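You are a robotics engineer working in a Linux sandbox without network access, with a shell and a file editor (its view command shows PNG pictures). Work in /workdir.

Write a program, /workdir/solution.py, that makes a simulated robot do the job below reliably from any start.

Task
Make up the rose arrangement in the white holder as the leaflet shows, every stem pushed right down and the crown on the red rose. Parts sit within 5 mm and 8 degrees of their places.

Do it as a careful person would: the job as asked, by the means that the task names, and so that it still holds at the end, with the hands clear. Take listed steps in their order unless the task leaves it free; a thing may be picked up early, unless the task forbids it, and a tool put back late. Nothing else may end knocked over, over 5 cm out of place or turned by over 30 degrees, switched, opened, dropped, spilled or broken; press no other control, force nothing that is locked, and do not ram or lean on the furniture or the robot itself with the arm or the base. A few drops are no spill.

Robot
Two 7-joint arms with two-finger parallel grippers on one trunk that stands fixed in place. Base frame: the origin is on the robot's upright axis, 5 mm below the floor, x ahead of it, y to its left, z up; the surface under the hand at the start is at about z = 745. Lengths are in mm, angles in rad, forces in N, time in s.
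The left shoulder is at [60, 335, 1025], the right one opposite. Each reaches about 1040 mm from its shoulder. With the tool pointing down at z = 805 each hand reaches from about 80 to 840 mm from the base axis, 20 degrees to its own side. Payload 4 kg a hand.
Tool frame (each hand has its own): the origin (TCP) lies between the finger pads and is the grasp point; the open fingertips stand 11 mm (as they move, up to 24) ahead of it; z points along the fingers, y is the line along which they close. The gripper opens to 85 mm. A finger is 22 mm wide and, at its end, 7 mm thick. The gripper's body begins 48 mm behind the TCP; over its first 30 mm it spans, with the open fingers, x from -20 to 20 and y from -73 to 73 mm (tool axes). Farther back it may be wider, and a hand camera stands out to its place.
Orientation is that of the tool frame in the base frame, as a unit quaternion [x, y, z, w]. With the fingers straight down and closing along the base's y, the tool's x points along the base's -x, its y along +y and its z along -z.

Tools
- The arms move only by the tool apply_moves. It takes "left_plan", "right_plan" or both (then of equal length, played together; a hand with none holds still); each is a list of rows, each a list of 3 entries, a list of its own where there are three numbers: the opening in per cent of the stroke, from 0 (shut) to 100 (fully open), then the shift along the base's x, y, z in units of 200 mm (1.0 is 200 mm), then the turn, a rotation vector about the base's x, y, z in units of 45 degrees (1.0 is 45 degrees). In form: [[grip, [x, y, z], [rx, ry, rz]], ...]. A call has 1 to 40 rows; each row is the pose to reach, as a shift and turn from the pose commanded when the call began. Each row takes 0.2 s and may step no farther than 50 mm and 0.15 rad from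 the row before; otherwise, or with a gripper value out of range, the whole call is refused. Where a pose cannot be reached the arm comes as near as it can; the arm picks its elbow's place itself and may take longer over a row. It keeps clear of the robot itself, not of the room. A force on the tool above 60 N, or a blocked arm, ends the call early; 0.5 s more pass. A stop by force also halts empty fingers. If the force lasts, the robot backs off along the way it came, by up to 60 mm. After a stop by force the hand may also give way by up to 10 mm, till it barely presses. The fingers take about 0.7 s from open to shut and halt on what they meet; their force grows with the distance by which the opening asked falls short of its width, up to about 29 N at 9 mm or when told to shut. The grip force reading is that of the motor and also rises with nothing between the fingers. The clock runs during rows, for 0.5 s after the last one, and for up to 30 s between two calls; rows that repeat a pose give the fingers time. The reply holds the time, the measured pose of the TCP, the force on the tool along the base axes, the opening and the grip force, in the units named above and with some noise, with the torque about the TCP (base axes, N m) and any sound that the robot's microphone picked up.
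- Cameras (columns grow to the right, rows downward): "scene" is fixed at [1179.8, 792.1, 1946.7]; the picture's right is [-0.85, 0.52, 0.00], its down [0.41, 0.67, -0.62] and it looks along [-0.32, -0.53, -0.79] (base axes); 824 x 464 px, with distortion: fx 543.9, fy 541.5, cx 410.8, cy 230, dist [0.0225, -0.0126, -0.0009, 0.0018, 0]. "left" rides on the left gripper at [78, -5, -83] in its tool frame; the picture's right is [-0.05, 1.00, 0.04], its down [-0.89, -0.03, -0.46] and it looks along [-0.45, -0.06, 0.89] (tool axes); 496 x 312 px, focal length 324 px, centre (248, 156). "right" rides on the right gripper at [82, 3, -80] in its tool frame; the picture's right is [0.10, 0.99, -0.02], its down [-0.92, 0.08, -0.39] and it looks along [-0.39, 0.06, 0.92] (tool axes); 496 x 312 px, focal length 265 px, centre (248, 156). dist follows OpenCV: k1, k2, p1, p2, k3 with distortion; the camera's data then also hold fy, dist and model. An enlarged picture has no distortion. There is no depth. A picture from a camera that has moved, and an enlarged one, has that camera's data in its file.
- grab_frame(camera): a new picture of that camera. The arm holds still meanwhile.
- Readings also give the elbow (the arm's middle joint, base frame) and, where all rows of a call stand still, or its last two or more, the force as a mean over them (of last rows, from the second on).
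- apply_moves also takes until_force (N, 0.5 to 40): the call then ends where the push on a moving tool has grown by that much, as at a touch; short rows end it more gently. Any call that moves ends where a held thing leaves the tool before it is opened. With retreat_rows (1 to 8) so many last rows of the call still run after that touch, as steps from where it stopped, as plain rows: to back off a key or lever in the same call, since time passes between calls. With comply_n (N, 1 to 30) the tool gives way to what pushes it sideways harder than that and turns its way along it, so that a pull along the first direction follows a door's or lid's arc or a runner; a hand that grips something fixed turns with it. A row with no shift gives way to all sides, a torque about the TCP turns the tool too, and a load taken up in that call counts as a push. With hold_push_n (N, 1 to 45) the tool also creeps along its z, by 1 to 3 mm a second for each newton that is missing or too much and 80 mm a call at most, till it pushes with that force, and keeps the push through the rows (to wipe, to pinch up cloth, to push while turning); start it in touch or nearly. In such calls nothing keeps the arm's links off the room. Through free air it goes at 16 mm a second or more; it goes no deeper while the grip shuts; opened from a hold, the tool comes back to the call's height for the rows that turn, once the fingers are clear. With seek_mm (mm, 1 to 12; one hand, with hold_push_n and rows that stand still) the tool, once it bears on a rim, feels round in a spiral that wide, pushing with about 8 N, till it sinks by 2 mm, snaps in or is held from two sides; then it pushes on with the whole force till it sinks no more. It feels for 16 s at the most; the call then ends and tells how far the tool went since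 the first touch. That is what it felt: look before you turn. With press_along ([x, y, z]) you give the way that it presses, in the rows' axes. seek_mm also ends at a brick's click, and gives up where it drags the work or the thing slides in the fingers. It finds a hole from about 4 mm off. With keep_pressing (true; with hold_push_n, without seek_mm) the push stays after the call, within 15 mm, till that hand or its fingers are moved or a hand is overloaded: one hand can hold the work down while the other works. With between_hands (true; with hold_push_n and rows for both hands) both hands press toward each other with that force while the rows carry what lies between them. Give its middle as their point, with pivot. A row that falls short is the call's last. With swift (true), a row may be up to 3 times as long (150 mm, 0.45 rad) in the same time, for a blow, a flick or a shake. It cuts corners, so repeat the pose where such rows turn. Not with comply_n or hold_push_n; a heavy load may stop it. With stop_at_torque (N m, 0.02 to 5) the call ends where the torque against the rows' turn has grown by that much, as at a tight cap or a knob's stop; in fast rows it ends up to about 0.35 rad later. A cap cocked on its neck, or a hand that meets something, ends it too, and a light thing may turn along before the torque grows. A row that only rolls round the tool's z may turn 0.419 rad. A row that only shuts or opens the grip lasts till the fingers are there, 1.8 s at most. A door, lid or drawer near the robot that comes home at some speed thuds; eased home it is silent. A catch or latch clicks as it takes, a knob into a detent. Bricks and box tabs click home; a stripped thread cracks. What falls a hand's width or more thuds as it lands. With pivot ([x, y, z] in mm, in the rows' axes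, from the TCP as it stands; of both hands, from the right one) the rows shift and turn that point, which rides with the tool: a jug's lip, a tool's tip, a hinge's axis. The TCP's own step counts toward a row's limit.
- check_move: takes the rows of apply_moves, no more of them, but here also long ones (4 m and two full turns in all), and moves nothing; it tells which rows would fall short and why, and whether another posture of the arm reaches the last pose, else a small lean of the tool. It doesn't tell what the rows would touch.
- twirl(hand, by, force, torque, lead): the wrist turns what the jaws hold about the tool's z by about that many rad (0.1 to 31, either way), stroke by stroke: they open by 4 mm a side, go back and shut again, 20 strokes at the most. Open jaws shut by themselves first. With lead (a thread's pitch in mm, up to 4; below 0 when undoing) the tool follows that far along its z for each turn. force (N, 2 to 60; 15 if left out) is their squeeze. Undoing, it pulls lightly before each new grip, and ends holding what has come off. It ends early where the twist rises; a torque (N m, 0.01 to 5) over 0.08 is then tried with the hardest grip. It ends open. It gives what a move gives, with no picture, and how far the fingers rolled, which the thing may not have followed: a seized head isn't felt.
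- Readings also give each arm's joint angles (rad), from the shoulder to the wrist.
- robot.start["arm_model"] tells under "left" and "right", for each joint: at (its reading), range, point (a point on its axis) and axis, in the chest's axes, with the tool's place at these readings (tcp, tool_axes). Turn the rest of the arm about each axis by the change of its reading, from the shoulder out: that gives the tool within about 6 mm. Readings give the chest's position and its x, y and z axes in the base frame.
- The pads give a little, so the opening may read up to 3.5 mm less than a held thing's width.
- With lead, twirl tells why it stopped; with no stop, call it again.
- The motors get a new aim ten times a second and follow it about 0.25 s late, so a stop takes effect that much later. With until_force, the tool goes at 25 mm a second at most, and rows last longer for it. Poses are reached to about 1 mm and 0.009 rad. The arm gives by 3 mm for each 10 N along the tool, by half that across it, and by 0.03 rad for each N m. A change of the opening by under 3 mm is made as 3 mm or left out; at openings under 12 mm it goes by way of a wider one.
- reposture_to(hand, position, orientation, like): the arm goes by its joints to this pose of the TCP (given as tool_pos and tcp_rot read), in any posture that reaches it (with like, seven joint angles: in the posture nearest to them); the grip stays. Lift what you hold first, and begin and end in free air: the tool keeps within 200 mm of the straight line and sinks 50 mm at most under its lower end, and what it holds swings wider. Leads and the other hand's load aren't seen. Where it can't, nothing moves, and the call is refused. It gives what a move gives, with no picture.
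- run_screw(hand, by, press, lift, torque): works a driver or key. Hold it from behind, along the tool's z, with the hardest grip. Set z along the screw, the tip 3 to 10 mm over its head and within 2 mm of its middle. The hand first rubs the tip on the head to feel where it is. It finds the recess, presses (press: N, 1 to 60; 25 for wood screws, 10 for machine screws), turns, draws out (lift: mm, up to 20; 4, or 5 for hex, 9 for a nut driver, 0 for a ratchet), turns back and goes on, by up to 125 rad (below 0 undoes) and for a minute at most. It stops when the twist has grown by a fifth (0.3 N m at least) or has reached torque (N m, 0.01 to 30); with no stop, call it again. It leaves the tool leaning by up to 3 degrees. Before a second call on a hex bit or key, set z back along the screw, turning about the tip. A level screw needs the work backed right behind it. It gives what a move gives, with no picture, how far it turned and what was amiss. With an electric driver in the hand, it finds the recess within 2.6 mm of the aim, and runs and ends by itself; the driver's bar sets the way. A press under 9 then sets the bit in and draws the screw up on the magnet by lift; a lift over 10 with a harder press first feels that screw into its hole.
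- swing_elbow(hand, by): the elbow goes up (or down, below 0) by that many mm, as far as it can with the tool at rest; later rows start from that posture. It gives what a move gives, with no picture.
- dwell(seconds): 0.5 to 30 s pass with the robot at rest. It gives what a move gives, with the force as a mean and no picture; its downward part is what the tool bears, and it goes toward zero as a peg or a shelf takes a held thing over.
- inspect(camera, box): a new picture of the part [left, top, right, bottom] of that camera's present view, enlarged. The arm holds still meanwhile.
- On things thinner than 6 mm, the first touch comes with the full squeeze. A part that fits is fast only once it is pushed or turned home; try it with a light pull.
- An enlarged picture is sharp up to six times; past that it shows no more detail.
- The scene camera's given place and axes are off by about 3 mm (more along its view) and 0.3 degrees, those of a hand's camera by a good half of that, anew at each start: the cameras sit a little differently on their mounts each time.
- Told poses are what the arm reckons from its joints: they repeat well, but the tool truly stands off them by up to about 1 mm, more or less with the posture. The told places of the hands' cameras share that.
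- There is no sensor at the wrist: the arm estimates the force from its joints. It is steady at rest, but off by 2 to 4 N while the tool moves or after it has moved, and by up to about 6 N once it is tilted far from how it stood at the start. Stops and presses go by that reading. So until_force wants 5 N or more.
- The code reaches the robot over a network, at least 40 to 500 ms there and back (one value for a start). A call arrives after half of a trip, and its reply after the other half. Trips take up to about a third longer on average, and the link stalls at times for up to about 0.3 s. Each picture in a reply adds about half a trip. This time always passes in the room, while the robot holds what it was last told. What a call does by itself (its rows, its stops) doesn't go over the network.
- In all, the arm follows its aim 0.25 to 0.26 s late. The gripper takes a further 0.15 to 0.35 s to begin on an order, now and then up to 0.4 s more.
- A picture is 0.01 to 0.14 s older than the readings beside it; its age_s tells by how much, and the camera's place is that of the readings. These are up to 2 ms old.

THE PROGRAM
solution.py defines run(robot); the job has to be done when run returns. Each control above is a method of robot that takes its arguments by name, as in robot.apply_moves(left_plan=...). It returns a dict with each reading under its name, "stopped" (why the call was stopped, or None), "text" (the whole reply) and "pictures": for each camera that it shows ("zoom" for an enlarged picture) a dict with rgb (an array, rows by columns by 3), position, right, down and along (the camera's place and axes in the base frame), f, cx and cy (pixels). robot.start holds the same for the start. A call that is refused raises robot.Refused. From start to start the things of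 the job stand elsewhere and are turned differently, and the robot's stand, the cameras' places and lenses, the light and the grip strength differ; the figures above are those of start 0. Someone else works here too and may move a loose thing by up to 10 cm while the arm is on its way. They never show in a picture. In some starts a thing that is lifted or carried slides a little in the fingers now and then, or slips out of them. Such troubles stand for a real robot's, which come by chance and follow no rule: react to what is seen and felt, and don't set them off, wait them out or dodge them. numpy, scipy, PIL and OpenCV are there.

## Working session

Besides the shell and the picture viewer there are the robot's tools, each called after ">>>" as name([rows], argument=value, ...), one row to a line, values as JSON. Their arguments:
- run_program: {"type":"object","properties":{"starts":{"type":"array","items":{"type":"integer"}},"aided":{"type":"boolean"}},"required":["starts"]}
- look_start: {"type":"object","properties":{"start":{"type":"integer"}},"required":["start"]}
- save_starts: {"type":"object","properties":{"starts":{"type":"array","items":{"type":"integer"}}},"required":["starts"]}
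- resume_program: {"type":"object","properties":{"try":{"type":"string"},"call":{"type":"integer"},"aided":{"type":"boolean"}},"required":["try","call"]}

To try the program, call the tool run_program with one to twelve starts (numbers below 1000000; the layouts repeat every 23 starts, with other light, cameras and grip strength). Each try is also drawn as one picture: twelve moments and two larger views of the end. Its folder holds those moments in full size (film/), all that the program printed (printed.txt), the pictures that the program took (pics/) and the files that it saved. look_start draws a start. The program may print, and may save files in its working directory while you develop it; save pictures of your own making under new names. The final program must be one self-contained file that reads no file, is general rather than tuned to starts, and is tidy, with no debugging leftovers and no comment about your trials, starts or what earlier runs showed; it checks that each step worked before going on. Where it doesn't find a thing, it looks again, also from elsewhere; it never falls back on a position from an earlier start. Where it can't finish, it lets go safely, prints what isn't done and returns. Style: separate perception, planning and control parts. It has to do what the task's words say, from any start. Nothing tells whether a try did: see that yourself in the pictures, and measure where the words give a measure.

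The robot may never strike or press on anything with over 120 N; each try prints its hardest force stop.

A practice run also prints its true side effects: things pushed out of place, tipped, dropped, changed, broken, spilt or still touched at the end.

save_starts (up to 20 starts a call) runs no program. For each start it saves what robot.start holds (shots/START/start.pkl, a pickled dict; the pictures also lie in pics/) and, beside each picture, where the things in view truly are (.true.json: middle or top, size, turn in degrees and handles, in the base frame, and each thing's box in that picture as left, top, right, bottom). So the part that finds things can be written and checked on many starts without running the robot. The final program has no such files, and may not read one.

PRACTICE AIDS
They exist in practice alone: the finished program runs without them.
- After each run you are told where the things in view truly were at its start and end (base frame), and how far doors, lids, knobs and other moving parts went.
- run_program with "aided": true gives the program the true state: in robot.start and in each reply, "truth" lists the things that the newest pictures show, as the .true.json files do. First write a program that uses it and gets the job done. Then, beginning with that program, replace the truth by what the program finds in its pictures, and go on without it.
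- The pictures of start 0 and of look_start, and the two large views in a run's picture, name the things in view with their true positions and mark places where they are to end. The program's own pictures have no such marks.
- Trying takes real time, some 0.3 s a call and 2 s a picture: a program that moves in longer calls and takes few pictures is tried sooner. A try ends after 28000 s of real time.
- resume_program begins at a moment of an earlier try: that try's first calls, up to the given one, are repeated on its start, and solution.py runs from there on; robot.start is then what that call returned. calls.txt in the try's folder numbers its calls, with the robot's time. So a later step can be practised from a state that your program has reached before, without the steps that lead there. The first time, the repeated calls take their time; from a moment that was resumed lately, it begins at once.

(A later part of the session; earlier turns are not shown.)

```bash
cd /workdir && cat src/18_find.py src/20_scene.py
```

```text
# ---------------------------------------------------------------- Perception: finding things

def fit(kind, views, seeds, shift, swing, match=None, pivot=0.0, tries=1, penalty=lambda poses: 0):
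    """The thing near one of the seed poses that the pictures bear out best."""
    match = match or kind.match

    def score(poses):
        return support(match, views, poses).sum(axis=0) - penalty(poses)

    seeds = joined([seeds])
    found = joined([climb(score, seeds[k], shift, swing, pivot) for k in np.argsort(-score(seeds))[:tries]])
    best = found[np.argmax(score(found))]
    return Thing(kind, best, views, support(match, views, best[None])[:, 0])


def patches(views, tone, level, height, smallest, largest):
    """Middles of the patches of a tone that have a fitting area (mm2), taken to be at a height."""
    places = []
    for view in views:
        for pixels in blobs(view.tones[..., tone] > level):
            if len(pixels) > 8:
                place = view.at_height(pixels.mean(axis=0), height)
                if smallest < len(pixels) / view.project(place)[1] ** 2 < largest:
                    places.append(place)
    return np.reshape(places, (-1, 3))


def find_leaflet(views, kind, near):
    seeds = []
    right, up = kind.PRINTS[0][:2]
    for height in range(225, 320, 15):
        places = patches(views, GREEN, 0.15, kind.table + up * height, 900, 9000)
        prints = upright(thinned(places[norm(places - near) < 650], 8), circle(48))
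        seeds.append(prints @ Pose(-height * kind.on_face(right, up), np.eye(3)))
    if len(joined(seeds).p):
        leaflet = fit(kind, views, joined(seeds), 10, [0, 0, 0.06], tries=3)
        return leaflet if leaflet.best > 0.4 else None


def find_block(views, kind, near, radius):
    places = grid_around(near, radius, 12)
    square = grid_around(2 * kind.half[2] * UP, 90, 30)
    wooden = np.max([np.mean(view.sample(places[:, None] + square)[..., WARM] > 0.25, axis=1) for view in views], axis=0)
    if wooden.max() >= 0.5:
        seeds = upright(places[wooden >= 0.5][:1500], circle(36)[:18])
        rough = fit(kind, views, seeds, [8, 8, 0], [0, 0, 0.08], partial(kind.match, width=12)).pose
        block = fit(kind, views, upright(rough.p[None], bearing(rough.x) + circle(2)), [3, 3, 0], [0, 0, 0.03], tries=2)
        return block if block.best > 0.4 else None


def find_frill(views, kind, near, radius):
    """The frill standing level, with its foot at the height of near."""
    rough = fit(kind, views, upright(grid_around(near, radius, 8)), [4, 4, 0], 0, partial(kind.match, width=14))
    frill = fit(kind, views, rough.pose, [2, 2, 0], 0)
    return frill if frill.best > 0.3 else None


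def find_crown(views, kind, near, radius, solids):
    places = patches(views, WARM, 0.3, near[2] + kind.middle, 80, 1500)
    places = places[(norm(places - near) < radius) & (distance_to(solids, places) > 10)]
    if len(places):
        seeds = upright((thinned(places, 6)[:, None] + grid_around(-kind.middle * UP, 12, 3)).reshape(-1, 3))
        crown = fit(kind, views, seeds, [2, 2, 0], 0)
        return crown if crown.best > 0.45 and crown.second > 0.3 else None


def stem_points(views, tone, near, radius, height, solids):
    """Points in the room that two or more pictures show on something thin of that tone."""
    scales = [view.f / norm(view.pose.p - near) for view in views]
    layers = [cv2.morphologyEx(view.tones[..., tone], cv2.MORPH_TOPHAT, disc(14 * scale)) for view, scale in zip(views, scales)]
    found = [np.zeros((0, 3))]
    for view, layer, scale in zip(views, layers, scales):
        crest = (layer > 0.09) & (layer > 0.85 * cv2.dilate(layer, disc(5)))
        pixels = thinned(np.argwhere(crest)[:, ::-1], 5 * scale)
        pixels = pixels[norm(view.at_height(pixels, near[2]) - near) < radius]
        if len(pixels):
            points = np.stack([view.at_height(pixels, near[2] + z) for z in np.arange(1, height, 2.0)], axis=1)
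            votes = sum(soft(second.sample(points, thin), 0.1) * (angle_between(second.pose.p - points, view.pose.p - points) > 0.2)
                        for second, thin in zip(views, layers))
            enough = np.maximum(0.45, 0.7 * votes.max(axis=1, keepdims=True))
            found.append(points[(votes > enough) & (votes >= ndimage.maximum_filter1d(votes, 11))])
    points = thinned(np.vstack(found), 3)
    return points[distance_to(solids, points) > 0]


def stem_seeds(views, tone, points):
    """Poses of stems that begin at one of the points and run through another; the best of those that are alike."""
    spans = norm(points[:, None] - points)
    first, second = np.nonzero((spans > 9) & (spans < 50))
    lines = thinned(np.hstack([points[first], 20 * unit(points[second] - points[first])]), 3)
    lines = lines[::len(lines) // 12000 + 1]
    seeds = Pose(lines[:, :3] - lines[:, 3:] / 8, axes_from(lines[:, 3:], np.cross(UP, lines[:, 3:]) + 1e-6))
    if not len(lines):
        return seeds
    order = np.argsort(-support(lambda view, poses: sum(stem_match(view, poses, tone, 30)), views, seeds).sum(axis=0))
    return seeds[order[np.sort(np.unique(np.floor(lines[order] / 6), axis=0, return_index=True)[1])[:2500]]]


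def find_loose(views, kinds, count, near, radius, solids):
    """Up to count stemmed parts of the kinds that lie about in any attitude; near is on the table."""
    def unsteady(kind, poses):
        ends = poses.place([(0, 0, 3), (0, 0, kind.middle)])
        room = np.minimum(distance_to(solids + solids_of(found), ends), ends[..., 2] - near[2])
        sunk = np.maximum(0, [0, kind.thickness / 3] - room).sum(axis=1)
        return 0.1 * (sunk + np.maximum(0, room[:, 1] - kind.radius - 6))

    tone, found = kinds[0].tone, []
    views = [view.copy() for view in views]
    seeds = stem_seeds(views, tone, stem_points(views, tone, near, radius, 150, solids))
    while len(seeds.p) and len(found) < count:
        thing = max((fit(kind, views, seeds, 2.5, 0.1, pivot=kind.stem / 2, tries=2, penalty=partial(unsteady, kind)) for kind in kinds),
                    key=lambda thing: thing.clarity - unsteady(thing.kind, thing.pose[None])[0])
        if thing.best < 0.4:
            break
        if thing.best > 0.5 and thing.second > 0.3 and thing.pose.z[2] < 0.9:
            found.append(thing)
            thing.views = [view.copy() for view in thing.views]
        for view in views:
            view.erase(tone, np.linspace(thing.pose.p, thing.middle, 30), 4.5)
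            view.erase(tone, thing.pose.point(0, 0, thing.kind.stem + 15)[None], thing.kind.radius)
        seeds = seeds[distance_to(thing.solids(), seeds.p) > 4]
    return found


def fit_standing(views, kind, pose, loosely=False):
    """A part whose tip is at the bottom of a hole, and how it leans and is turned there. Loosely, it may be stuck higher up."""
    def strain(poses):
        height = np.maximum(0, poses.p[:, 2] - pose.p[2]) * loosely
        aside = poses.p - pose.p - np.outer(height, UP)
        lean = np.maximum(0, angle_between(poses.z, UP) - 0.08 - 0.004 * height)
        return 10 * lean + 0.05 * norm(aside) ** 2 + 0.008 * height + 0.3 * np.minimum(angle_between(poses.x, pose.x), 0.7)

    leans = grid_around(np.zeros(3), 72, 18) / 1000
    ways = upright(np.outer(range(0, 1 + 30 * loosely, 6), UP), np.radians(range(-90, 90, 10) if isinstance(kind, Butterfly) else [0]))
    seeds = pose @ ways[:, None] @ Pose(0 * leans, turn(leans))
    thing = fit(kind, views, seeds, 0.5 + loosely * UP, [0.015, 0.015, 0.08], kind.head_match, tries=2, penalty=strain)
    thing.stands = True
    return thing


def find_standing(views, block, roses, butterfly):
    """The roses and butterflies that stand in the block's holes."""
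    found = []
    for number, tip in enumerate(block.pose.place(block.kind.bottoms)):
        kinds, enough = (roses, 1.15) if number < len(Block.ROSE_HOLES) else ([butterfly], 0.45)
        thing = max((fit_standing(views, kind, Pose(tip, block.pose.r)) for kind in kinds), key=lambda thing: thing.clarity)
        if thing.clarity > enough:
            found.append(thing)
    return found


def find_again(thing, views):
    """A part as new pictures show it together with the earlier ones, and how clearly the new ones do."""
    kind, every = thing.kind, thing.views[-4:] + 2 * views
    match = kind.head_match if thing.stands and kind.stem else kind.match
    if thing.stands and kind.stem:
        found = fit_standing(every, kind, Pose(thing.pose.p, axes_from(UP, thing.pose.x)))
    elif kind.stem or thing.pose.z[2] < 0.999:
        found = fit(kind, every, thing.pose, 1.5, 0.04, pivot=kind.middle)
    else:
        found = fit(kind, every, thing.pose, [2, 2, 0], 0)
    return found, support(match, views, found.pose[None]).max()


# ---------------------------------------------------------------- Perception: measuring a part in the hand

def covered(profiles, step):
    """How far each profile keeps its first value before it falls to its last, and by how much it falls."""
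    high, low = profiles[..., :4].mean(axis=-1, keepdims=True), profiles[..., -5:].mean(axis=-1, keepdims=True)
    shares = np.clip((profiles - low) / np.maximum(high - low, 1e-3), 0, 1)
    return step * shares.sum(axis=-1), np.nan_to_num(high - low)[..., 0]


def trace_stem(view, kind, pose):
    """Points that a picture shows on the middle line of a stem, and in the middle of its round end if that is clear."""
    turned = facing(view, pose, 0)[0]
    line = pose.place(np.outer(np.arange(5, kind.stem - 2, 2.0), UP))
    offsets = np.arange(0.125, 6.5, 0.25)[:, None] * np.array([1, -1])[:, None, None] * turned.y
    sides, contrast = covered(view.sample(line[:, None, None] + offsets)[..., kind.tone], 0.25)
    clear = (contrast.min(axis=1) > 0.08) & (np.abs(sides.sum(axis=1) - 2 * STEM_RADIUS) < 1.6)
    line = (line + (sides[:, :1] - sides[:, 1:]) / 2 * turned.y)[clear]
    if clear.sum() < 4:
        return line[:0], line[:0]
    outward = -unit(across(pose.z, unit(view.pose.p - pose.p)))
    start = pose.point(0, 0, STEM_RADIUS) - 1.5 * outward
    run, contrast = covered(view.sample(start + np.arange(0.125, 8.5, 0.25)[None, :, None] * outward)[..., kind.tone], 0.25)
    end = start + (run[:, None] - sides[clear].mean()) * outward
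    return line, end[(contrast > 0.08) & clear[:4].any()]


def measure_stem(views, trust, kind, rough, slid):
    """The pose of a held stem from pictures whose cameras may be off by so many mm, with the doubt of its tip and lean."""
    traces = [trace_stem(view, kind, rough) for view in views]

    def posed(values):
        return rough @ Pose(values[:3], turn(np.r_[values[3:5], 0]))

    def misfit(values):
        pose = posed(values)
        parts = [values[:5] / [8, 8, 8, 0.2, 0.2], values[5:], slid(pose) / [4, 0.9, 4]]
        for view, (line, end), offset in zip(views, traces, values[5:].reshape(-1, 3) * np.c_[trust]):
            eye = view.pose.p
            parts.append(dot(line + offset - pose.p, unit(np.cross(pose.z, line - eye))) / 0.3)
            parts.append(dot(end + offset - pose.point(0, 0, STEM_RADIUS), unit(across(pose.z, unit(end - eye)))) / 0.4)
        return np.concatenate(parts)

    result = least_squares(misfit, np.zeros(5 + 3 * len(views)), loss="soft_l1", f_scale=2)
    doubt = np.sqrt(np.diag(np.linalg.pinv(result.jac.T @ result.jac))) * max(1, np.abs(result.x[5:]).max() / 2)
    return posed(result.x), norm(doubt[:3] * [1, 1, 0.4]), doubt[3:5].max()


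def find_held(views, trust, kind, pads, expected):
    """The pose of a part that may have swung and slid between the pads, and whether the pictures make it sure."""
    swings = turn(np.radians([(x, y, 0) for x in (-6, 0, 6) for y in range(-60, 61, 4)]))
    slides = np.array([(x, 0, z) for x in range(-8, 9, 4) for z in range(-4, 9, 4)])
    motions = Pose(np.repeat(slides, len(swings), axis=0), np.tile(swings, (len(slides), 1, 1)))

    def slid(poses):
        return pads.local(poses.point(*expected.local(pads.p)))

    def strayed(poses):
        return slid(poses) ** 2 @ [0.001, 0.01, 0.001] + 0.3 * norm(turn_between(expected.r, poses.r))

    rough = fit(kind, views, pads @ motions @ pads.inverse() @ expected, 1.5, 0.04, pivot=kind.middle, tries=2, penalty=strayed)
    if not kind.stem:
        return rough.pose, rough.second > 0.3
    pose = measure_stem(views, trust, kind, rough.pose, slid)[0]
    pose, tip_doubt, lean_doubt = measure_stem(views, trust, kind, pose, slid)
    return pose, tip_doubt < 1.8 and lean_doubt < 0.02


# ---------------------------------------------------------------- Perception: what is where

class Scene:
    """All that is known of the things on the table, and which places of the arrangement are filled.

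    A place is "frill", "crown", the number of a hole in the foam, or the coordinates of a hole in the block.
    """

    EXTENT = 520
    ROBOT_PLACE = [(x, y, 0) for x, reach in ((-200, 760), (150, 760), (420, 560)) for y in (-reach, reach)]

    def __init__(self, holder):
        self.holder, self.leaflet, self.block = holder, None, None
        self.loose, self.seated, self.phantoms, self.surveyed = [], {}, [], False
        self.ground = holder.top + 70 * heading(circle(8))
        self.size_up()

    def size_up(self):
        """The kinds of part at the holder's scale, and the leaflet's steps with the places that each fills."""
        scale = self.holder.scale
        self.frill, self.cream, self.red = Frill(scale), Rose("cream", scale), Rose("red", scale)
        self.butterfly, self.crown = Butterfly(scale), Crown(scale)
        self.steps = {self.frill: ["frill"], self.cream: Holder.RING, self.red: Holder.CENTRE,
                      self.butterfly: Holder.OUTER, self.crown: ["crown"]}

    table = property(lambda self: self.holder.table)
    foot = property(lambda self: np.r_[self.holder.top[:2], self.table])
    fixtures = property(lambda self: [thing for thing in (self.leaflet, self.block) if thing] + list(self.seated.values()))

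    def solids(self, without=None):
        return self.holder.solids() + solids_of(thing for thing in self.fixtures + self.loose if thing is not without)

    def obstacles(self, without=None):
        """The solids, and the unknown room beyond the robot's place and the things."""
        return self.solids(without) + [Fence(np.vstack([self.ground, self.ROBOT_PLACE]), 150)]

    def open_places(self, kind):
        return [place for place in self.steps[kind] if place not in self.seated]

    def block_places(self):
        """The holes of the block that have room round them."""
        holes = [tuple(bottom) for bottom in self.block.kind.bottoms] if self.block else []
        column = np.outer([35, 70, 115], UP)
        return [hole for hole in holes if distance_to(self.solids(self.block), self.seat(hole).p + column).min() > 35]

    def next_kind(self):
        return next((kind for kind in self.steps if self.open_places(kind)), None)

    def spares(self, kind):
        return [thing for thing in self.loose if thing.kind is kind]

    def lacking(self, kind):
        return len(self.open_places(kind)) - len(self.spares(kind))

    def seat(self, place):
        """The pose that a part has when it is home in that place."""
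        holder = self.holder
        if place == "frill":
            return Pose(self.foot + holder.DISH * holder.scale * UP, np.eye(3))
        if place == "crown":
            return self.seat(Holder.CENTRE[0]).shifted((self.red.length - self.red.bud) * UP)
        if isinstance(place, tuple):
            return Pose(self.block.pose.point(*place), np.eye(3))
        return Pose(holder.holes[place] - holder.DEPTH * holder.scale * UP, turn((holder.ANGLES[place] + holder.yaw + np.pi / 2) * UP))

    def mouth(self, place):
        """Where a part first meets its place, as a shift from its seat. The crown meets a rose that may lean."""
        if place == "crown":
            return self.seated[Holder.CENTRE[0]].pose.point(0, 0, self.red.length) - self.seat(place).p
        depth = Block.DEPTH if isinstance(place, tuple) else Holder.HEIGHT - Holder.DISH if place == "frill" else Holder.DEPTH
        return depth * self.holder.scale * UP

    def flaws(self, place):
        """How far the head of a seated part is too high and aside (mm), and how far the part is turned wrong."""
        thing, seat = self.seated[place], self.seat(place)
        off = thing.middle - seat.point(0, 0, thing.kind.middle)
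        turned = wrap(bearing(thing.pose.x) - bearing(seat.x), np.pi) if thing.kind is self.butterfly else 0.0
        return off[2], norm(off[:2]), turned

    def room(self, spots, without=None):
        """How far it is from the air over spots of the table to the nearest solid."""
        return np.min([distance_to(self.solids(without), across(spots, UP) + (self.table + height) * UP) for height in (20, 70, 120)], axis=0)

    def over_table(self, points):
        """How far points are inside the part of the table on which things have been seen to stand."""
        return Fence(self.ground, 0).distance(points)

    def find_fixtures(self, views):
        """Finds the leaflet and the block. One that is known counts as moved only if two pictures say so."""
        def latest(old, new):
            moved = old and new and np.sum(np.diff(support(old.kind.match, views, joined([old.pose, new.pose]))) > 0.15) > 1
            return new if moved or not old else old

        self.leaflet = latest(self.leaflet, find_leaflet(views, Leaflet(self.table), self.foot))
        block = latest(self.block, find_block(views, Block(self.holder.scale), self.foot, self.EXTENT))
        if block is not self.block:
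            self.block, self.loose = block, [thing for thing in self.loose if not thing.stands]
            self.ground = np.vstack([self.ground, block.pose.place(heading(circle(8)) * block.kind.half)])
        if self.leaflet:
            self.ground = np.vstack([self.ground, self.leaflet.pose.p])

    def take_stock(self, views):
        """Finds all that isn't seated, keeping in mind what these pictures miss; tells whether nothing is lacking."""
        foot, roses = self.foot, [self.cream, self.red]
        self.find_fixtures(views)
        earlier, self.loose = self.loose, []
        self.admit(find_standing(views, self.block, roses, self.butterfly) if self.block else [])
        if self.lacking(self.frill):
            self.admit([find_frill(views, self.frill, foot, self.EXTENT)])
        views = [view.copy() for view in views]
        if self.leaflet:
            self.leaflet.kind.blank(views, self.leaflet.pose)
        self.admit([thing for thing in earlier if thing.stands])
        if self.lacking(self.crown):
            self.admit([find_crown(views, self.crown, foot, self.EXTENT, self.solids() + solids_of(self.phantoms))])
        for kinds in (roses, [self.butterfly]):
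            count = sum(self.lacking(kind) for kind in kinds)
            if count:
                self.admit(find_loose(views, kinds, count + 1, foot, self.EXTENT + 150, self.solids()))
        self.admit(earlier)
        self.ground, self.surveyed = thinned(np.vstack([self.ground] + [thing.middle for thing in self.loose]), 10), True
        return self.leaflet and self.block and not any(self.lacking(kind) for kind in self.steps)

    def admit(self, things):
        """Adds parts that aren't known yet, keeping the clearest where there are more than the set has left."""
        known = self.loose + self.phantoms
        new = [thing for thing in things if thing and not any(thing.is_like(rival) for rival in known)]
        ranked, self.loose = sorted(self.loose + new, key=lambda thing: -thing.clarity), []
        for thing in ranked:
            if self.lacking(thing.kind) > 0:
                self.loose.append(thing)

    def track_holder(self, views):
        """Follows the holder, which may have been nudged or moved; tells whether its place is sure."""
        holder, frill = self.holder, self.seated.get("frill")
        before, trial = Pose(holder.top, turn(holder.yaw * UP)), copy.copy(holder)
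        empty = [number for number in range(len(holder.holes)) if number not in self.seated]

        def sighted(reach, swing, least):
            every = [Sighting(view, trial, reach, swing, empty) for view in views if empty]
            return sorted((sighting for sighting in every if len(sighting.numbers) >= least), key=lambda sighting: -len(sighting.numbers))

        sightings = sighted(7, 0.12, 5) if frill else sighted(130, np.pi / 3, 5)
        if frill and not sightings:
            rim = fit(self.frill, views, frill.pose, [2, 2, 0], 0)
            rim = rim if rim.clarity > 0.4 else find_frill(views, self.frill, frill.pose.p, 150)
            if rim is None:
                return False
            moved = norm(rim.pose.p - frill.pose.p) > 5
            trial.top = holder.top + moved * (rim.pose.p - frill.pose.p)
            sightings = sighted(7, np.pi if moved else 0.12, min(len(empty), 2 + moved))
            if moved and empty and not sightings:
                return False
            holder.top = trial.top
        if sightings:
            follow_holder(holder, sightings)
        motion = Pose(holder.top, turn(holder.yaw * UP)) @ before.inverse()
        for thing in self.seated.values():
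            thing.pose = motion @ thing.pose
        return bool(frill or sightings)

    def check_place(self, views, kind, place):
        """Books a part as seated, and how it sits, if two pictures show it in its place; tells whether they do."""
        seat = self.seat(place)
        if kind.stem:
            thing = fit_standing(views, kind, seat, loosely=True)
        else:
            thing = fit(kind, views, upright(grid_around(seat.p, 8, 2)), 1.5, 0.03, penalty=lambda poses: angle_between(poses.z, UP) ** 2)
        thing.stands = thing.second > (0.4 if isinstance(kind, Rose) else 0.2) and thing.best > 0.45
        if thing.stands:
            self.seated[place] = thing
        return thing.stands
```

```bash
cd /workdir && cat src/40_kin.py src/44_route.py src/46_viewpoints.py
```

```text
# ---------------------------------------------------------------- Planning: the arms' reach and routes

def fingertip_reach(opening):
    """How far the fingertips stand ahead of the TCP."""
    return np.sqrt(57.5 ** 2 - (opening / 2 - 5.7) ** 2) - 33


def hand_balls(opening):
    """The gripper, its camera and the wrist as balls in the tool frame."""
    tip, face = fingertip_reach(opening), opening / 2
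    knuckle, outer = np.array([face + 7.5, tip - 44.5]), np.array([face + 25.5, tip - 51])
    crank = np.array([56 + 0.08 * opening, -63 - 0.28 * opening])
    finger = [(x, face + 3.7, z, 4.2) for x in (-7.5, 0, 7.5) for z in np.linspace(tip - 3.5, tip - 35, 6)]
    finger += [(x, *yz, 7) for x in (-7, 7) for yz in [(face + 11, tip - 37), (face + 18, tip - 45)]]
    finger += [(x, *yz, 7.5) for x in (-7, 7) for yz in np.linspace(outer, crank, 4)]
    finger += [(x, *yz, 7) for x in (-13, 0, 13) for yz in np.linspace(knuckle, [13, -77], 5)[:-1]]
    body = [(0, y, z, 17) for y, z in ((0, -64), (-22, -78), (22, -78), (0, -90))]
    body += [(22 * np.cos(a), 22 * np.sin(a), -112, 17) for a in np.arange(6) * np.pi / 3]
    body += [(0, 0, z, r) for z, r in ((-140, 41), (-180, 41), (-220, 43), (-265, 48), (-310, 55))]
    body += [(-45, y, z, 15) for y in (-8, 8) for z in (-93, -111)]
    body += [(82, 0, -97, 22), (55, 0, -110, 11)]
    body += [(x, y, -149, 16) for x in (48, 68) for y in (-35, -12, 12, 35)]
    return np.vstack([finger, np.multiply(finger, [1, -1, 1, 1]), np.add(body, [0, 0, 0, 5])])


class Kinematics:
    """One arm as a ball shoulder, a hinged elbow and a ball wrist."""

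    SWIVELS = np.radians([0, -20, 20, -40, 40, -60, 60, -80, 80])

    def __init__(self, model, chest):
        points = np.array(model["point"] + [model["tcp"]], float)
        axes = unit(np.array(model["axis"], float))
        tool = np.array(model["tool_axes"], float).T
        for j, reading in enumerate(model["at"]):
            back = turn(-reading * axes[j])
            points[j + 1:] = (points[j + 1:] - points[j]) @ back.T + points[j]
            axes[j + 1:] = axes[j + 1:] @ back.T
            tool = back @ tool
        frame = axes_from(points[7] - points[5], np.cross(axes[1], points[7] - points[5]))
        self.signs = np.sign([axes[j] @ frame[:, 2 - j % 2] for j in range(7)])
        heights = (points - points[0]) @ frame[:, 2]
        self.upper, self.fore, self.hand = np.diff(heights[[1, 3, 5, 7]])
        self.shoulder = chest.point(*(points[0] + heights[1] * frame[:, 2]))
        self.frame = chest.r @ frame
        self.tool = frame.T @ tool
        self.limits = np.array(model["range"], float)
        self.side = np.sign(self.shoulder[1])

    @staticmethod
    def _euler(r):
        """z-y-z angles of rotation matrices, the middle one positive."""
        first = np.arctan2(r[..., 1, 2], r[..., 0, 2])
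        last = np.arctan2(r[..., 2, 1], -r[..., 2, 0])
        return first, np.arccos(np.clip(r[..., 2, 2], -1, 1)), last

    def forward(self, joints):
        """Tool pose, elbow and wrist for joint angles (..., 7)."""
        angles = np.asarray(joints, float) * self.signs
        r, frames = self.frame, []
        for j in range(7):
            r = r @ turn(angles[..., j, None] * np.eye(3)[2 - j % 2])
            frames.append(r)
        elbow = self.shoulder + self.upper * frames[1][..., 2]
        wrist = elbow + self.fore * frames[3][..., 2]
        return Pose(wrist + self.hand * r[..., 2], r @ self.tool), elbow, wrist

    def postures(self, pose):
        """Joint angles (..., swivel, 7) for tool poses, and how awkward each is (inf: out of range)."""
        flange = pose.r @ self.tool.T
        span = pose.p - self.hand * flange[..., 2] - self.shoulder
        length = norm(span)[..., None]
        line = unit(span)[..., None, :]
        top = unit(across(UP, line))
        out = np.cos(self.SWIVELS)[:, None] * top + np.sin(self.SWIVELS)[:, None] * np.cross(top, line)
        lift = np.arccos(np.clip((self.upper ** 2 + length ** 2 - self.fore ** 2) / (2 * self.upper * length), -1, 1))
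        bend = np.arccos(np.clip((length ** 2 - self.upper ** 2 - self.fore ** 2) / (2 * self.upper * self.fore), -1, 1))
        hinge = np.cross(out, line)

        def link(angle):
            z = np.cos(angle)[..., None] * line + np.sin(angle)[..., None] * out
            return np.stack([np.cross(hinge, z), hinge, z], axis=-1)

        shoulder = self._euler(self.frame.T @ link(lift))
        wrist = self._euler(np.swapaxes(link(lift - bend), -1, -2) @ flange[..., None, :, :])
        behind = np.abs(shoulder[2]) > np.pi / 2 + 0.4
        shoulder = (wrap(shoulder[0] + np.pi * behind), np.where(behind, -1, 1) * shoulder[1],
                    wrap(shoulder[2] + np.pi * behind))
        joints = np.stack([*shoulder, bend + 0 * wrist[0], *wrist], axis=-1) * self.signs
        room = np.minimum(joints - self.limits[:, 0], self.limits[:, 1] - joints)
        room[..., 3] = np.minimum(room[..., 3], joints[..., 3] - 0.25)
        room[..., 5] = np.minimum(room[..., 5], np.abs(joints[..., 5]) - 0.1)
        inward = np.maximum(0, -self.side * self.SWIVELS)
        cost = 0.5 * self.SWIVELS ** 2 + inward ** 2 + 6 * np.sum(np.maximum(0, 0.5 - room) ** 2, axis=-1)
        elbow = self.shoulder + self.upper * link(lift)[..., 2]
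        return joints, np.where((room.min(axis=-1) > 0.1) & (norm(elbow[..., :2]) > 170), cost, np.inf)

    def solids(self, joints, spare):
        """The arm in a posture as an obstacle."""
        tool, elbow, wrist = self.forward(joints)
        rods = [(self.shoulder, elbow, 48), (elbow, wrist, 45), (wrist, tool.point(0, 0, -110), 45),
                (tool.point(0, -50, -60), tool.point(0, 50, -60), 20), (tool.point(0, -20, -10), tool.point(0, 20, -10), 22),
                (tool.point(62, 0, -150), tool.point(80, 0, -97), 32)]
        return [Rod(a, b, radius + spare) for a, b, radius in rods]

    def forearm_gap(self, joints, solids, floor):
        _, elbow, wrist = self.forward(joints)
        balls = np.array([(0, 0, z, 55) for z in np.linspace(0, self.fore, 6)])
        return clearance(Pose(wrist, axes_from(elbow - wrist)), balls, solids, floor)


def follow(kinematics, path, joints):
    """Postures along a path of poses, each near the given joint angles; None where the arm can't follow."""
    options, cost = kinematics.postures(path)
    strayed = np.abs(options - joints[:, None])[..., 3:].max(axis=-1)
    cost = np.where(strayed < 1.5, cost + 0.3 * norm(options - joints[:, None]) ** 2, np.inf)
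    if not np.isfinite(cost.min(axis=1)[2:-1]).all():
        return None
    chosen = options[np.arange(len(joints)), cost.argmin(axis=1)]
    return np.where(np.isfinite(cost.min(axis=1))[:, None], chosen, joints)


def plan_route(kinematics, start, joints, goal, posture, balls, solids, floor):
    """The shortest of some arched ways to the goal that keeps clear: (poses, postures, gap), or None."""
    size = max(np.abs(posture - joints).max() / 0.12, norm(goal.p - start.p) / 20, 14)
    t = np.linspace(0, 1, int(size) + 1)[:, None]
    swept = joints + t * (posture - joints)
    free = kinematics.forward(swept)[0]
    straight = start.p + t * (goal.p - start.p)
    swung = free.p + (1 - t) * (start.p - free.p[0]) + t * (goal.p - free.p[-1])
    axes = turn((1 - t) * turn_between(free.r[0], start.r) + t * turn_between(free.r[-1], goal.r)) @ free.r
    direct = turn(t * turn_between(start.r, goal.r)) @ start.r
    if norm(turn_between(axes, direct)).max() < 0.6:
        axes = direct
    arch = np.sin(np.pi * t)
    inward = unit(across(kinematics.shoulder - straight, UP))
    wanted = min(20.0, clearance(Pose(straight, axes)[[0, -1]], balls, solids, floor).min() - 0.5)
    best = None
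    for lift in (0, 40, 90, 150, 220):
        for line in (straight, straight + 70 * arch * inward, swung, straight + 160 * arch * inward):
            path = Pose(line + lift * np.minimum(1, 1.6 * arch) * UP, axes)
            postures = follow(kinematics, path, swept)
            if postures is None:
                continue
            gap = min(clearance(path, balls, solids, floor).min(), kinematics.forearm_gap(postures[2:], solids, floor).min() + 15)
            if gap >= wanted:
                return path, postures, np.inf
            if best is None or gap > best[2]:
                best = path, postures, gap
    return best


def open_air(kinematics, pose, joints, balls, solids, floor):
    """The nearest pose with room all round to which a hand can draw back in a straight line, and its posture."""
    ways = unit([UP, UP - pose.z, 0.1 * UP - pose.z, UP + 0.6 * unit(across(kinematics.shoulder - pose.p, UP))])
    lengths = np.arange(0, 241, 12)
    path = pose.shifted(ways[:, None] * lengths[:, None])
    options, cost = kinematics.postures(path)
    cost = np.where(np.abs(options - joints).max(axis=-1) < 1.5, cost + norm(options - joints) ** 2, np.inf)
    in_reach = np.logical_and.accumulate(np.isfinite(cost.min(axis=-1)) | (lengths < 30), axis=1)
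    gaps = clearance(path, balls, solids, -np.inf, 24)
    merit = gaps + clearance(path, balls, [], floor, 24) + 3 * np.minimum.accumulate(gaps, axis=1) - lengths / 25
    best = np.unravel_index(np.where(in_reach, merit, -np.inf).argmax(), merit.shape)
    return path[best], options[best][cost[best].argmin()] if best[1] and np.isfinite(cost[best].min()) else joints


# ---------------------------------------------------------------- Planning: where to look from

def sight_is_free(eyes, targets, solids, spare=12.0):
    """Whether nothing stands between eyes and targets, leaving out the last bit before the target."""
    steps = spare + (norm(eyes - targets)[..., None] - spare) * np.linspace(0, 1, 40) ** 2
    points = np.asarray(targets)[..., None, :] + steps[..., None] * unit(eyes - targets)[..., None, :]
    return distance_to(solids, points).min(axis=-1) > 2


def backdrop_is_free(eyes, targets, solids):
    return sight_is_free(targets + 500 * unit(targets - eyes), targets, solids)


def eyes_around(target, distances, elevations):
    """Camera places on shells round a target."""
    azimuth, elevation, distance = np.meshgrid(circle(24), np.radians(elevations), distances)
    ways = heading(azimuth) * np.cos(elevation)[..., None] + np.sin(elevation)[..., None] * UP
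    return np.unique((target + distance[..., None] * ways).reshape(-1, 3).round(1), axis=0)


def viewpoints(kinematics, joints, mount, balls, target, eyes, eye_cost, solids, floor, roll=0.0):
    """Tool poses and postures that aim a hand's camera at the target from one of the eyes, best first."""
    eye_cost = np.where(norm(eyes - kinematics.shoulder) < 900, eye_cost, np.inf)
    usable = cheapest(eye_cost, 200)
    if not len(usable):
        return []
    rolls = turn(np.outer(circle(18), UP)) @ turn([-0.12, 0, 0])
    axes = axes_from(target - eyes[usable])[:, None] @ rolls
    tools = Pose(np.repeat(eyes[usable], len(rolls), axis=0), axes.reshape(-1, 3, 3)) @ mount.inverse()
    options, cost = kinematics.postures(tools)
    cost += 0.15 * norm(options - joints) + (1.0 if roll else 0.04) * (options[..., 6] - roll) ** 2
    order = cheapest(cost.min(axis=1) + np.repeat(eye_cost[usable], len(rolls)), 700)
    postures = options[order, cost[order].argmin(axis=1)]
    if len(order):
        clear = (clearance(tools[order], balls, solids, floor) > 25) & (kinematics.forearm_gap(postures, solids, floor) > 10)
        order, postures = order[clear], postures[clear]
    return [(tools[order[k]], postures[k]) for k in (0, 5, 20, 80, 200) if k < len(order)]


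def side_views(target, eye, blockers, backdrop):
    """Eyes round an upright target and their costs, low where they see it well and a quarter turn from another eye."""
    eyes = eyes_around(target, [290, 370, 460], [20, 35, 50])
    cost = 4 * np.cos(bearing(eyes - target) - bearing(eye - target)) ** 2 + norm(eyes - target) / 200
    return eyes, cost + 8 * ~sight_is_free(eyes, target, blockers) + 2 * ~backdrop_is_free(eyes, target, backdrop)


def resting_poses(kinematics, work, eye):
    """Poses and postures out to an arm's own side, those first that are far from the work and don't hide it from an eye."""
    ways = heading(kinematics.side * np.linspace(0.6, 1.9, 6))
    poses = Pose(kinematics.shoulder + 380 * ways + 110 * UP, axes_from(-UP, ways))
    options, cost = kinematics.postures(poses)
    postures = options[np.arange(len(ways)), cost.argmin(axis=1)]
    arms = [kinematics.solids(posture, 15) for posture in postures]
    cost = [3 * np.mean(~sight_is_free(eye, work, arm)) + 3 * ramp(norm(across(work - place, UP)).min(), 450, 150) + 0.05 * k
            for k, (arm, place) in enumerate(zip(arms, poses.p))]
    return [(poses[k], postures[k]) for k in np.argsort(cost)]


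def next_view(scene, views, aimed, focus):
    """The spot of the table that most needs another look, eyes round it, and the cost of each of them."""
    solids = scene.holder.solids() + solids_of(thing for thing in scene.fixtures + scene.loose if not thing.kind.stem)
    spots = grid_around(scene.foot + 15 * UP, scene.EXTENT, 40)
    spots[distance_to(solids, spots) < 0] += 55 * UP
    spots = spots[distance_to(solids, spots) > 8]
    need = 0.03 + ramp(scene.over_table(spots), -190, -60) + (0 if focus is None else 4 * ramp(norm(across(spots - focus, UP)), 170, 70))
    sights = [np.zeros_like(spots)]
    for view in views:
        shown = view.shows(spots, 25) & (view.project(spots)[1] > 0.42)
        shown[shown] = sight_is_free(view.pose.p, spots[shown], solids)
        sights.append(shown[:, None] * unit(view.pose.p - spots))
        need[shown] *= 0.55
    for target in aimed:
        need[norm(spots - target) < 150] *= 0.75
    near = norm(spots[:, None] - spots) < 170
    middle = np.argmax(near @ need)
    wanted = cheapest(-need * near[middle], 30)
    eyes = eyes_around(spots[middle], [400, 470], [48, 60, 72])
    alike = np.max([dot(unit(eyes[:, None] - spots[wanted]), sight[wanted]) for sight in sights], axis=0)
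    gains = sight_is_free(eyes[:, None], spots[wanted], solids) * (0.3 + ramp(alike, 1, 0.8))
    return spots[middle], eyes, norm(across(eyes - spots[middle], UP)) / 300 - 4 * gains @ need[wanted] / need[wanted].sum()
```

```bash
cd /workdir && cat src/48_grasps.py
```

```text
# ---------------------------------------------------------------- Planning: grasps and transfers

APPROACH = 60.0  # how far a hand comes in along its fingers
DETOUR = 12.0  # the cost of laying a part down to take it again


class Grip:
    """A way to take a kind of part, as tool poses in the part's frame that lean by various angles about the closing line.

    The fingertips go a depth past the point, and feel their way on from there if the part may lie flat on something.
    """

    def __init__(self, point, closing, along, depth, width, play, leans, best, turns, seats=True, cost=0.0, feel=0.0):
        leans = np.radians(leans)
        axes = axes_from(along, np.cross(closing, along)) @ turn(np.outer(-leans, [0, 1, 0]))
        self.holds = Pose(point - (fingertip_reach(width) - depth) * axes[..., 2], axes)
        self.costs = cost + 1.5 * np.abs(leans - np.radians(best))
        self.width, self.opening, self.seats, self.feel = width, width + 2 * play, seats, feel
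        self.release = width + min(2 * play, 6 if width > 20 else 12)
        self.spins = upright(np.zeros((1, 3)), circle(turns))


def grips(kind):
    """A positive lean tips the part's lower end towards the hand's camera. Some grips serve only to move a part."""
    x, y = np.eye(3)[:2]
    if isinstance(kind, Frill):
        down, normal = turn(kind.slope * y) @ -UP, turn(kind.slope * y) @ x
        return [Grip(kind.radius * x + kind.middle * UP, side * normal, down, 22, 4, 12, range(-30, 31, 15), 0, 36) for side in (1, -1)]
    if isinstance(kind, Crown):
        return [Grip(0.65 * kind.length * UP, y, -UP, 8, 2 * kind.radius, play, range(-30, 31, 10), 0, 24, cost=cost)
                for play, cost in ((8, 0), (4, 1.5))]
    if isinstance(kind, Butterfly):
        return [Grip(kind.middle * UP, y, -UP, 12, kind.thickness, 9, range(-50, 51, 10), 10, 2),
                Grip((kind.length - 16) * UP, y, -UP, 12, kind.thickness, 9, [-75, -62, 62, 75], 10, 2)] + [
            Grip(height * UP, x, -UP, -6, kind.thickness, 7, [lean - 12, lean, lean + 12], lean, 2, False, cost + (lean < 0), 10)
            for height, cost in ((kind.stem - 19, 0), (kind.stem - 35, 2), (20, 6)) for lean in (72, -72)]
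    head = partial(Grip, kind.middle * UP, y, -UP, 11, kind.thickness)
    square = [head(6.5, range(-65, 76, 10), 18, 36), head(3.5, range(-65, 76, 10), 18, 36, cost=1.5),
              head(5, [*range(-125, -70, 15), *range(80, 126, 15)], 90, 36, False)]
    pinches = [Grip(height * UP, y, -UP, 6, 2 * STEM_RADIUS, play, range(75, 286, 15), 120, 36, False, cost)
               for height, play, cost in ((kind.stem - 18, 8, 1), (kind.stem - 15, 3.5, 3), (12, 3.5, 4))]
    skewed = [Grip(kind.middle * UP, skew @ y, skew @ -UP, 11, kind.thickness, 5, range(-120, 121, 15), 60, 36, False, 4)
              for skew in turn(np.outer([0.5, -0.5, 0.8, -0.8], x))]
    return square + pinches + skewed


def part_balls(kind):
    """A part as balls in its own frame."""
    if isinstance(kind, Frill):
        rings = [(kind.foot + 1, 5, 5, 40), ((kind.foot + kind.radius) / 2, kind.middle / 2, 5, 30), (kind.radius, kind.middle, 5, 40)]
    elif isinstance(kind, Crown):
        rings = [(kind.radius - 7, 5, 5, 10), (kind.radius - 5, kind.length - 5, 5, 10)]
    else:
        rings = [(0, height, STEM_RADIUS, 1) for height in np.linspace(STEM_RADIUS, kind.stem, 8)]
        if isinstance(kind, Rose):
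            rings += [(kind.radius - 12, kind.middle, 12, 8), (0, kind.length - 11, 11, 1)]
        else:
            rings += [(kind.radius - 4, kind.length - 4, 4, 2), (kind.radius - 9, kind.stem + 4, 4, 2)]
    return np.array([(*(out * heading(angle) + height * UP), size) for out, height, size, count in rings for angle in circle(count)])


class Reach:
    """The best tool poses of an arm for each hold: those in reach, with room for the hand on its way in and out."""

    def __init__(self, kinematics, tools, opening, rise, solids, floor, extra=0.0, least=1.2):
        self.tools, self.postures = tools, np.zeros(tools.p.shape[:-1] + (7,))
        self.cost = np.where(tools.z[..., 2] < -0.1, extra, np.inf)
        alive = np.isfinite(self.cost)
        if alive.any():
            options, cost = kinematics.postures(tools[alive])
            for shift in (-APPROACH * tools.z[alive], rise):
                nearby, awkward = kinematics.postures(tools[alive].shifted(shift))
                cost = np.where(np.abs(nearby - options).max(axis=-1) < 1.2, np.maximum(cost, awkward), np.inf)
            self.postures[alive] = options[np.arange(len(cost)), cost.argmin(axis=1)]
            self.cost[alive] += cost.min(axis=1)
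        gaps, balls, back = np.full(self.cost.shape, 6.0), hand_balls(opening), -APPROACH * tools.z
        for shift in (0, back / 4, back / 2, back, rise / 4, rise / 2, rise):
            alive = np.isfinite(self.cost) & (gaps > least)
            gaps[alive] = np.minimum(gaps[alive], clearance(tools.shifted(shift)[alive], balls, solids, floor, 6))
        self.cost += np.where(gaps > least, 3 * ramp(gaps, 6, 1) ** 2, np.inf)
        alive = np.isfinite(self.cost)
        if alive.any():
            self.cost[alive] += np.where(kinematics.forearm_gap(self.postures[alive], solids, floor) > 10, 0, np.inf)

    def best(self, extra):
        """The lowest cost with something added, and its tool pose and posture."""
        cost = self.cost + extra
        best = np.unravel_index(cost.argmin(), cost.shape)
        return cost[best], self.tools[best], self.postures[best]


def spun(parts, spins, holds):
    """Tool poses (hold, part and spin) for each hold on each of the parts in each of its like turns."""
    return joined([parts[:, None] @ spins])[None] @ holds[:, None]


def way_out(thing, scene):
    """The shift that lifts a part off its place: straight up unless something overhangs it."""
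    if thing.stands:
        return 55 * unit(thing.pose.z + UP)
    ways = np.vstack([UP] + [unit(heading(circle(12)) * lean + UP) for lean in (0.4, 1, 2.5)])
    path = thing.pose.shifted(ways[:, None] * np.linspace(18, 70, 6)[:, None])
    gaps = clearance(path, part_balls(thing.kind), scene.solids(thing), -np.inf, 4).min(axis=1)
    return 60 * ways[np.argmax(gaps + 2 * ways[:, 2])]


@dataclass
class Pick:
    cost: float
    hand: str
    thing: Thing
    grip: Grip
    tool: Pose
    posture: np.ndarray
    rise: np.ndarray
    direct: bool


def least_costly(picks):
    return min((pick for pick in picks if np.isfinite(pick.cost)), key=lambda pick: pick.cost + 6 * pick.thing.stands, default=None)


@dataclass
class Load:
    """A part in a hand; hold is the tool's pose in the part's frame."""

    kind: object
    grip: Grip
    hold: Pose

    def balls(self):
        balls = part_balls(self.kind)
        return np.column_stack([self.hold.local(balls[:, :3]), balls[:, 3]])


@dataclass
class Put:
    tool: Pose
    posture: np.ndarray
    place: object = None
    short: float = 0.0


class Planner:
    """Chooses which hand takes which part how, and where it puts it."""

    def __init__(self, scene, kinematics):
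        self.scene, self.kinematics = scene, kinematics
        self.failed = {hand: [] for hand in HANDS}

    def _distrust(self, hand, tools):
        """A cost on tool poses like those that have gone wrong."""
        return sum(1.5 * (norm(tools.p - bad.p) < 15) * ramp(dot(tools.x, bad.x) + dot(tools.z, bad.z), 1.6, 2) for bad in self.failed[hand])

    def _seatings(self, hand, kind, grip, holds, in_block=False):
        """Ways to seat a part, which may be let go short of home once its stem is well in; and their (place, short)."""
        scene, spins = self.scene, grip.spins
        choices = [(place, short) for place in scene.open_places(kind) for short in ((0, 12, 24) if kind.stem else (0,))]
        if in_block:
            choices, spins = [(place, short) for place in scene.block_places() for short in (0, 12)], upright(np.zeros((1, 3)), circle(24))
        seats = joined([scene.seat(place).shifted(short * UP) for place, short in choices])
        choices = [choice for choice in choices for _ in spins.p]
        tools = spun(seats, spins, holds)
        extra = np.array([(short > 0) + short / 20 for _, short in choices]) + self._distrust(hand, tools)
        return Reach(self.kinematics[hand], tools, grip.release, 80 * UP, scene.obstacles(), scene.table, extra, 2), choices

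    def _takings(self, hand, thing, grip, rise):
        tools = spun(thing.pose[None], grip.spins, grip.holds)
        extra = grip.costs[:, None] + self._distrust(hand, tools) + 2 * np.abs(tools.y[..., 2]) * bool(thing.kind.stem)
        return Reach(self.kinematics[hand], tools, grip.opening, rise, self.scene.obstacles(thing), self.scene.table, extra)

    def pick(self, things, hand_costs):
        """The best grasp on one of the things that lets it be seated; failing that, one that lets it be laid down anew."""
        kind, picks = things[0].kind, []
        rises = [way_out(thing, self.scene) for thing in things]
        for grip in grips(kind):
            if any(pick.cost < grip.costs.min() + (1.5 if grip.seats else DETOUR) for pick in picks):
                break
            for hand, hand_cost in hand_costs.items():
                takings = [self._takings(hand, thing, grip, rise) for thing, rise in zip(things, rises)]
                useful = np.any([np.isfinite(taking.cost).any(axis=1) for taking in takings], axis=0)
                onward = np.full(len(useful), np.inf)
                if grip.seats and useful.any():
                    onward[useful] = self._seatings(hand, kind, grip, grip.holds[useful])[0].cost.min(axis=1)
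                for thing, rise, taking in zip(things, rises, takings):
                    aside = DETOUR * (1 + thing.stands) + 3 * (1 + taking.tools.z[..., 2])
                    cost = taking.cost + np.minimum(onward[:, None], aside) + hand_cost
                    best = np.unravel_index(cost.argmin(), cost.shape)
                    picks.append(Pick(cost[best], hand, thing, grip, taking.tools[best], taking.postures[best], rise,
                                      np.isfinite(onward[best[0]])))
        return least_costly(picks)

    def regrip(self, thing, hand_costs):
        """The best grasp on a seated part that is only to be set straight."""
        picks = []
        for grip in (grip for grip in grips(thing.kind) if grip.seats):
            for hand, hand_cost in hand_costs.items():
                taking = self._takings(hand, thing, grip, 5 * UP)
                cost, tool, posture = taking.best(hand_cost)
                picks.append(Pick(cost, hand, thing, grip, tool, posture, 0 * UP, True))
        return least_costly(picks)

    def shove(self, things, hand_costs):
        """A stroke of the fingertips that pushes one of the things out of a tight spot; the pick's rise is the stroke."""
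        return least_costly(self._shove(thing, way, run_up, hand, hand_costs[hand])
                            for thing, way, run_up, hand in product(things, heading(circle(24)), (16, 40, 65), HANDS))

    def _shove(self, thing, way, run_up, hand, hand_cost):
        scene, grip = self.scene, Grip(np.zeros(3), [0, 1, 0], -UP, 0, 14, 0, [0], 0, 18)
        solids, part, fingers = scene.obstacles(thing), part_balls(thing.kind), hand_balls(grip.opening)
        strokes = np.outer(range(0, 141, 10), way)
        gaps = clearance(thing.pose.shifted(strokes), part, solids, -np.inf)
        strokes = strokes[np.minimum.accumulate(gaps) > min(0, gaps[0]) - 7]
        slants = turn(np.vstack([np.zeros(3)] + [slant * heading(circle(18)) for slant in (0.25, 0.5, 0.75, 1)]))
        tools = spun(Pose(0 * slants[:, 0], slants), grip.spins, grip.holds)[0].shifted(
            np.r_[thing.middle[:2], max(thing.middle[2] - 5, scene.table + 3.5)] - (thing.kind.radius + run_up) * way)
        extra = 2 * np.abs(tools.y @ way) + 2 * tools.z[:, 2] + run_up / 25 + self._distrust(hand, tools) if len(strokes) > 3 else np.inf
        reach = Reach(self.kinematics[hand], tools, grip.opening, 0 * UP, solids + thing.solids(), scene.table, extra + hand_cost)
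        some = cheapest(reach.cost, 150) if np.isfinite(reach.cost).any() else [0]
        path = tools[some].shifted((strokes + (run_up - 10) * way)[:, None])
        clear = np.all([clearance(path.shifted(-back * path.z), fingers, solids, scene.table, 4) > 1.5 for back in (0, 25, 50)], axis=0)
        ends = thing.middle + strokes
        gain = np.minimum(scene.room(ends, thing), 90) + np.minimum(scene.over_table(ends) - 30, 0) - 0.2 * np.abs(norm(strokes) - 70)
        cost = np.where(np.logical_and.accumulate(clear) & (norm(strokes) > 25)[:, None], reach.cost[some] - gain[:, None] / 10, np.inf)
        length, k = np.unravel_index(cost.argmin(), cost.shape)
        return Pick(cost.min(), hand, thing, grip, tools[some[k]], reach.postures[some[k]], strokes[length] + (run_up - 10) * way, False)

    def seat(self, hand, joints, load, in_block=False):
        """Where and how to seat a held part, in the arrangement or in the block."""
        if in_block and not self.scene.block_places():
            return None
        reach, choices = self._seatings(hand, load.kind, load.grip, load.hold[None], in_block)
        cost = reach.cost[0] + 0.15 * norm(reach.postures[0] - joints)
        best = cost.argmin()
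        return Put(reach.tools[0, best], reach.postures[0, best], *choices[best]) if np.isfinite(cost[best]) else None

    def press(self, hand, joints, top):
        """How to bring the shut fingertips down on the top of a part."""
        grip = Grip(top, [0, 1, 0], -UP, 0, 0, 0, range(-30, 31, 10), 0, 12)
        tools = upright(top[None], circle(12))[None] @ grip.holds.shifted(-top)[:, None]
        reach = Reach(self.kinematics[hand], tools, 0, 50 * UP, self.scene.solids(), self.scene.table, grip.costs[:, None])
        cost, tool, posture = reach.best(0.3 * norm(reach.postures - joints))
        return Put(tool, posture) if np.isfinite(cost) else None

    def _rests(self, kind):
        """Poses in which a part can be left on free spots of the table, with their costs."""
        scene = self.scene
        spots = grid_around(scene.foot, 450, 45)
        room = scene.room(spots) - kind.radius
        cost = np.where(room > 25, 3 * ramp(room, 80, 25), np.inf) + np.maximum(0, 35 - scene.over_table(spots)) / 8
        chosen = cheapest(np.where(cost < 10, cost, np.inf), 24)
        rests = upright(spots[chosen], circle(12) if kind.stem else [0])
        cost = np.repeat(cost[chosen], 12 if kind.stem else 1)
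        if kind.stem:
            raised = np.radians([-35, -17, 0, 15, 30, 47])
            axes, balls = turn(np.outer(np.pi / 2 + raised, [0, 1, 0])), part_balls(kind)
            sunk = np.max(balls[:, 3] - axes[:, 2] @ balls[:, :3].T, axis=1)
            rests = joined([rests[:, None] @ Pose(np.outer(sunk, UP) - kind.middle * across(axes[..., 2], UP), axes)])
            cost = (cost[:, None] + 6 * np.abs(raised)).ravel()
        return rests, np.where(clearance(rests, part_balls(kind), scene.solids(), -np.inf) > 12, cost, np.inf)

    def lay_down(self, hand, joints, load):
        """Where and how to put a held part on the table so that it can be taken again and seated."""
        kind, grip = load.kind, load.grip
        rests, extra = self._rests(kind)
        tools = spun(rests, grip.spins, load.hold[None])
        extra = np.repeat(extra, len(grip.spins.p)) + 3 * np.abs(tools.y[0, :, 2]) + self._distrust(hand, tools[0])
        usable = np.flatnonzero(np.isfinite(extra) & (tools.z[0, :, 2] < -0.3) & (np.abs(tools.y[0, :, 2]) < 0.45))
        if not len(usable):
            return None
        reach = Reach(self.kinematics[hand], tools[0, usable], grip.opening, 60 * UP, self.scene.obstacles(), self.scene.table - 2, extra[usable])
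        cost, rest_of = reach.cost + 0.1 * norm(reach.postures - joints), usable // len(grip.spins.p)
        order = cheapest(cost, len(cost))
        again = grips(kind)[0]
        onward = {taker: self._seatings(taker, kind, again, again.holds)[0].cost.min(axis=1, keepdims=True) for taker in HANDS}
        best, lowest = None, np.inf
        for k in order[np.sort(np.unique(rest_of[order], return_index=True)[1])][:90]:
            if cost[k] + 1 > lowest:
                break
            thing = Thing(kind, rests[rest_of[k]])
            total = cost[k] + min(DETOUR, *((self._takings(taker, thing, again, 60 * UP).cost + onward[taker]).min() for taker in HANDS))
            if total < lowest:
                best, lowest = Put(reach.tools[k], reach.postures[k]), total
        return best

    def station(self, hand, start, put, load, balls, mount, eye):
        """A pose and posture close to a put, where the hand's own camera and an eye see the held part against a plain ground."""
        scene, kinematics, kind = self.scene, self.kinematics[hand], load.kind
        ring = np.vstack([np.zeros(3)] + [radius * heading(circle(18)) for radius in (90, 140, 190)])
        tips = np.vstack([scene.holder.top + ring + height * UP for height in (50, 90, 130)])
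        tools = put.tool.shifted(tips - (put.tool @ load.hold.inverse()).p)
        options, cost = kinematics.postures(tools)
        cost = cost + 0.5 * norm(options - put.posture)
        postures, cost = options[np.arange(len(tips)), cost.argmin(axis=1)], cost.min(axis=1)
        cost += np.where(clearance(tools, balls, scene.obstacles(), scene.table) > 22, 0, np.inf)
        cost += 6 * ramp(scene.over_table(tips), 50, -40) + (norm(tools.p - put.tool.p) + 0.3 * norm(tools.p - start.p)) / 200
        marks = tips + np.array([0, 0.4 * kind.length])[:, None, None] * UP
        if kind.tone != LIGHT:
            alike = solids_of(thing for thing in scene.fixtures + scene.loose if kind.tone == WARM or thing is not scene.block)
            for eyes, weight in (((tools @ mount).p, 3), (eye, 1)):
                cost += weight * np.mean(~backdrop_is_free(eyes, marks, scene.holder.solids()), axis=0)
                cost += weight * np.mean(~backdrop_is_free(eyes, marks, alike), axis=0) / 3
        for k in cheapest(cost, 40):
            cost[k] -= 1.5 * sight_is_free(eye, marks[:, k], kinematics.solids(postures[k], 5)).all()
        best = cost.argmin()
        return (tools[best], postures[best]) if np.isfinite(cost[best]) else (put.tool.shifted(130 * UP), put.posture)
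```

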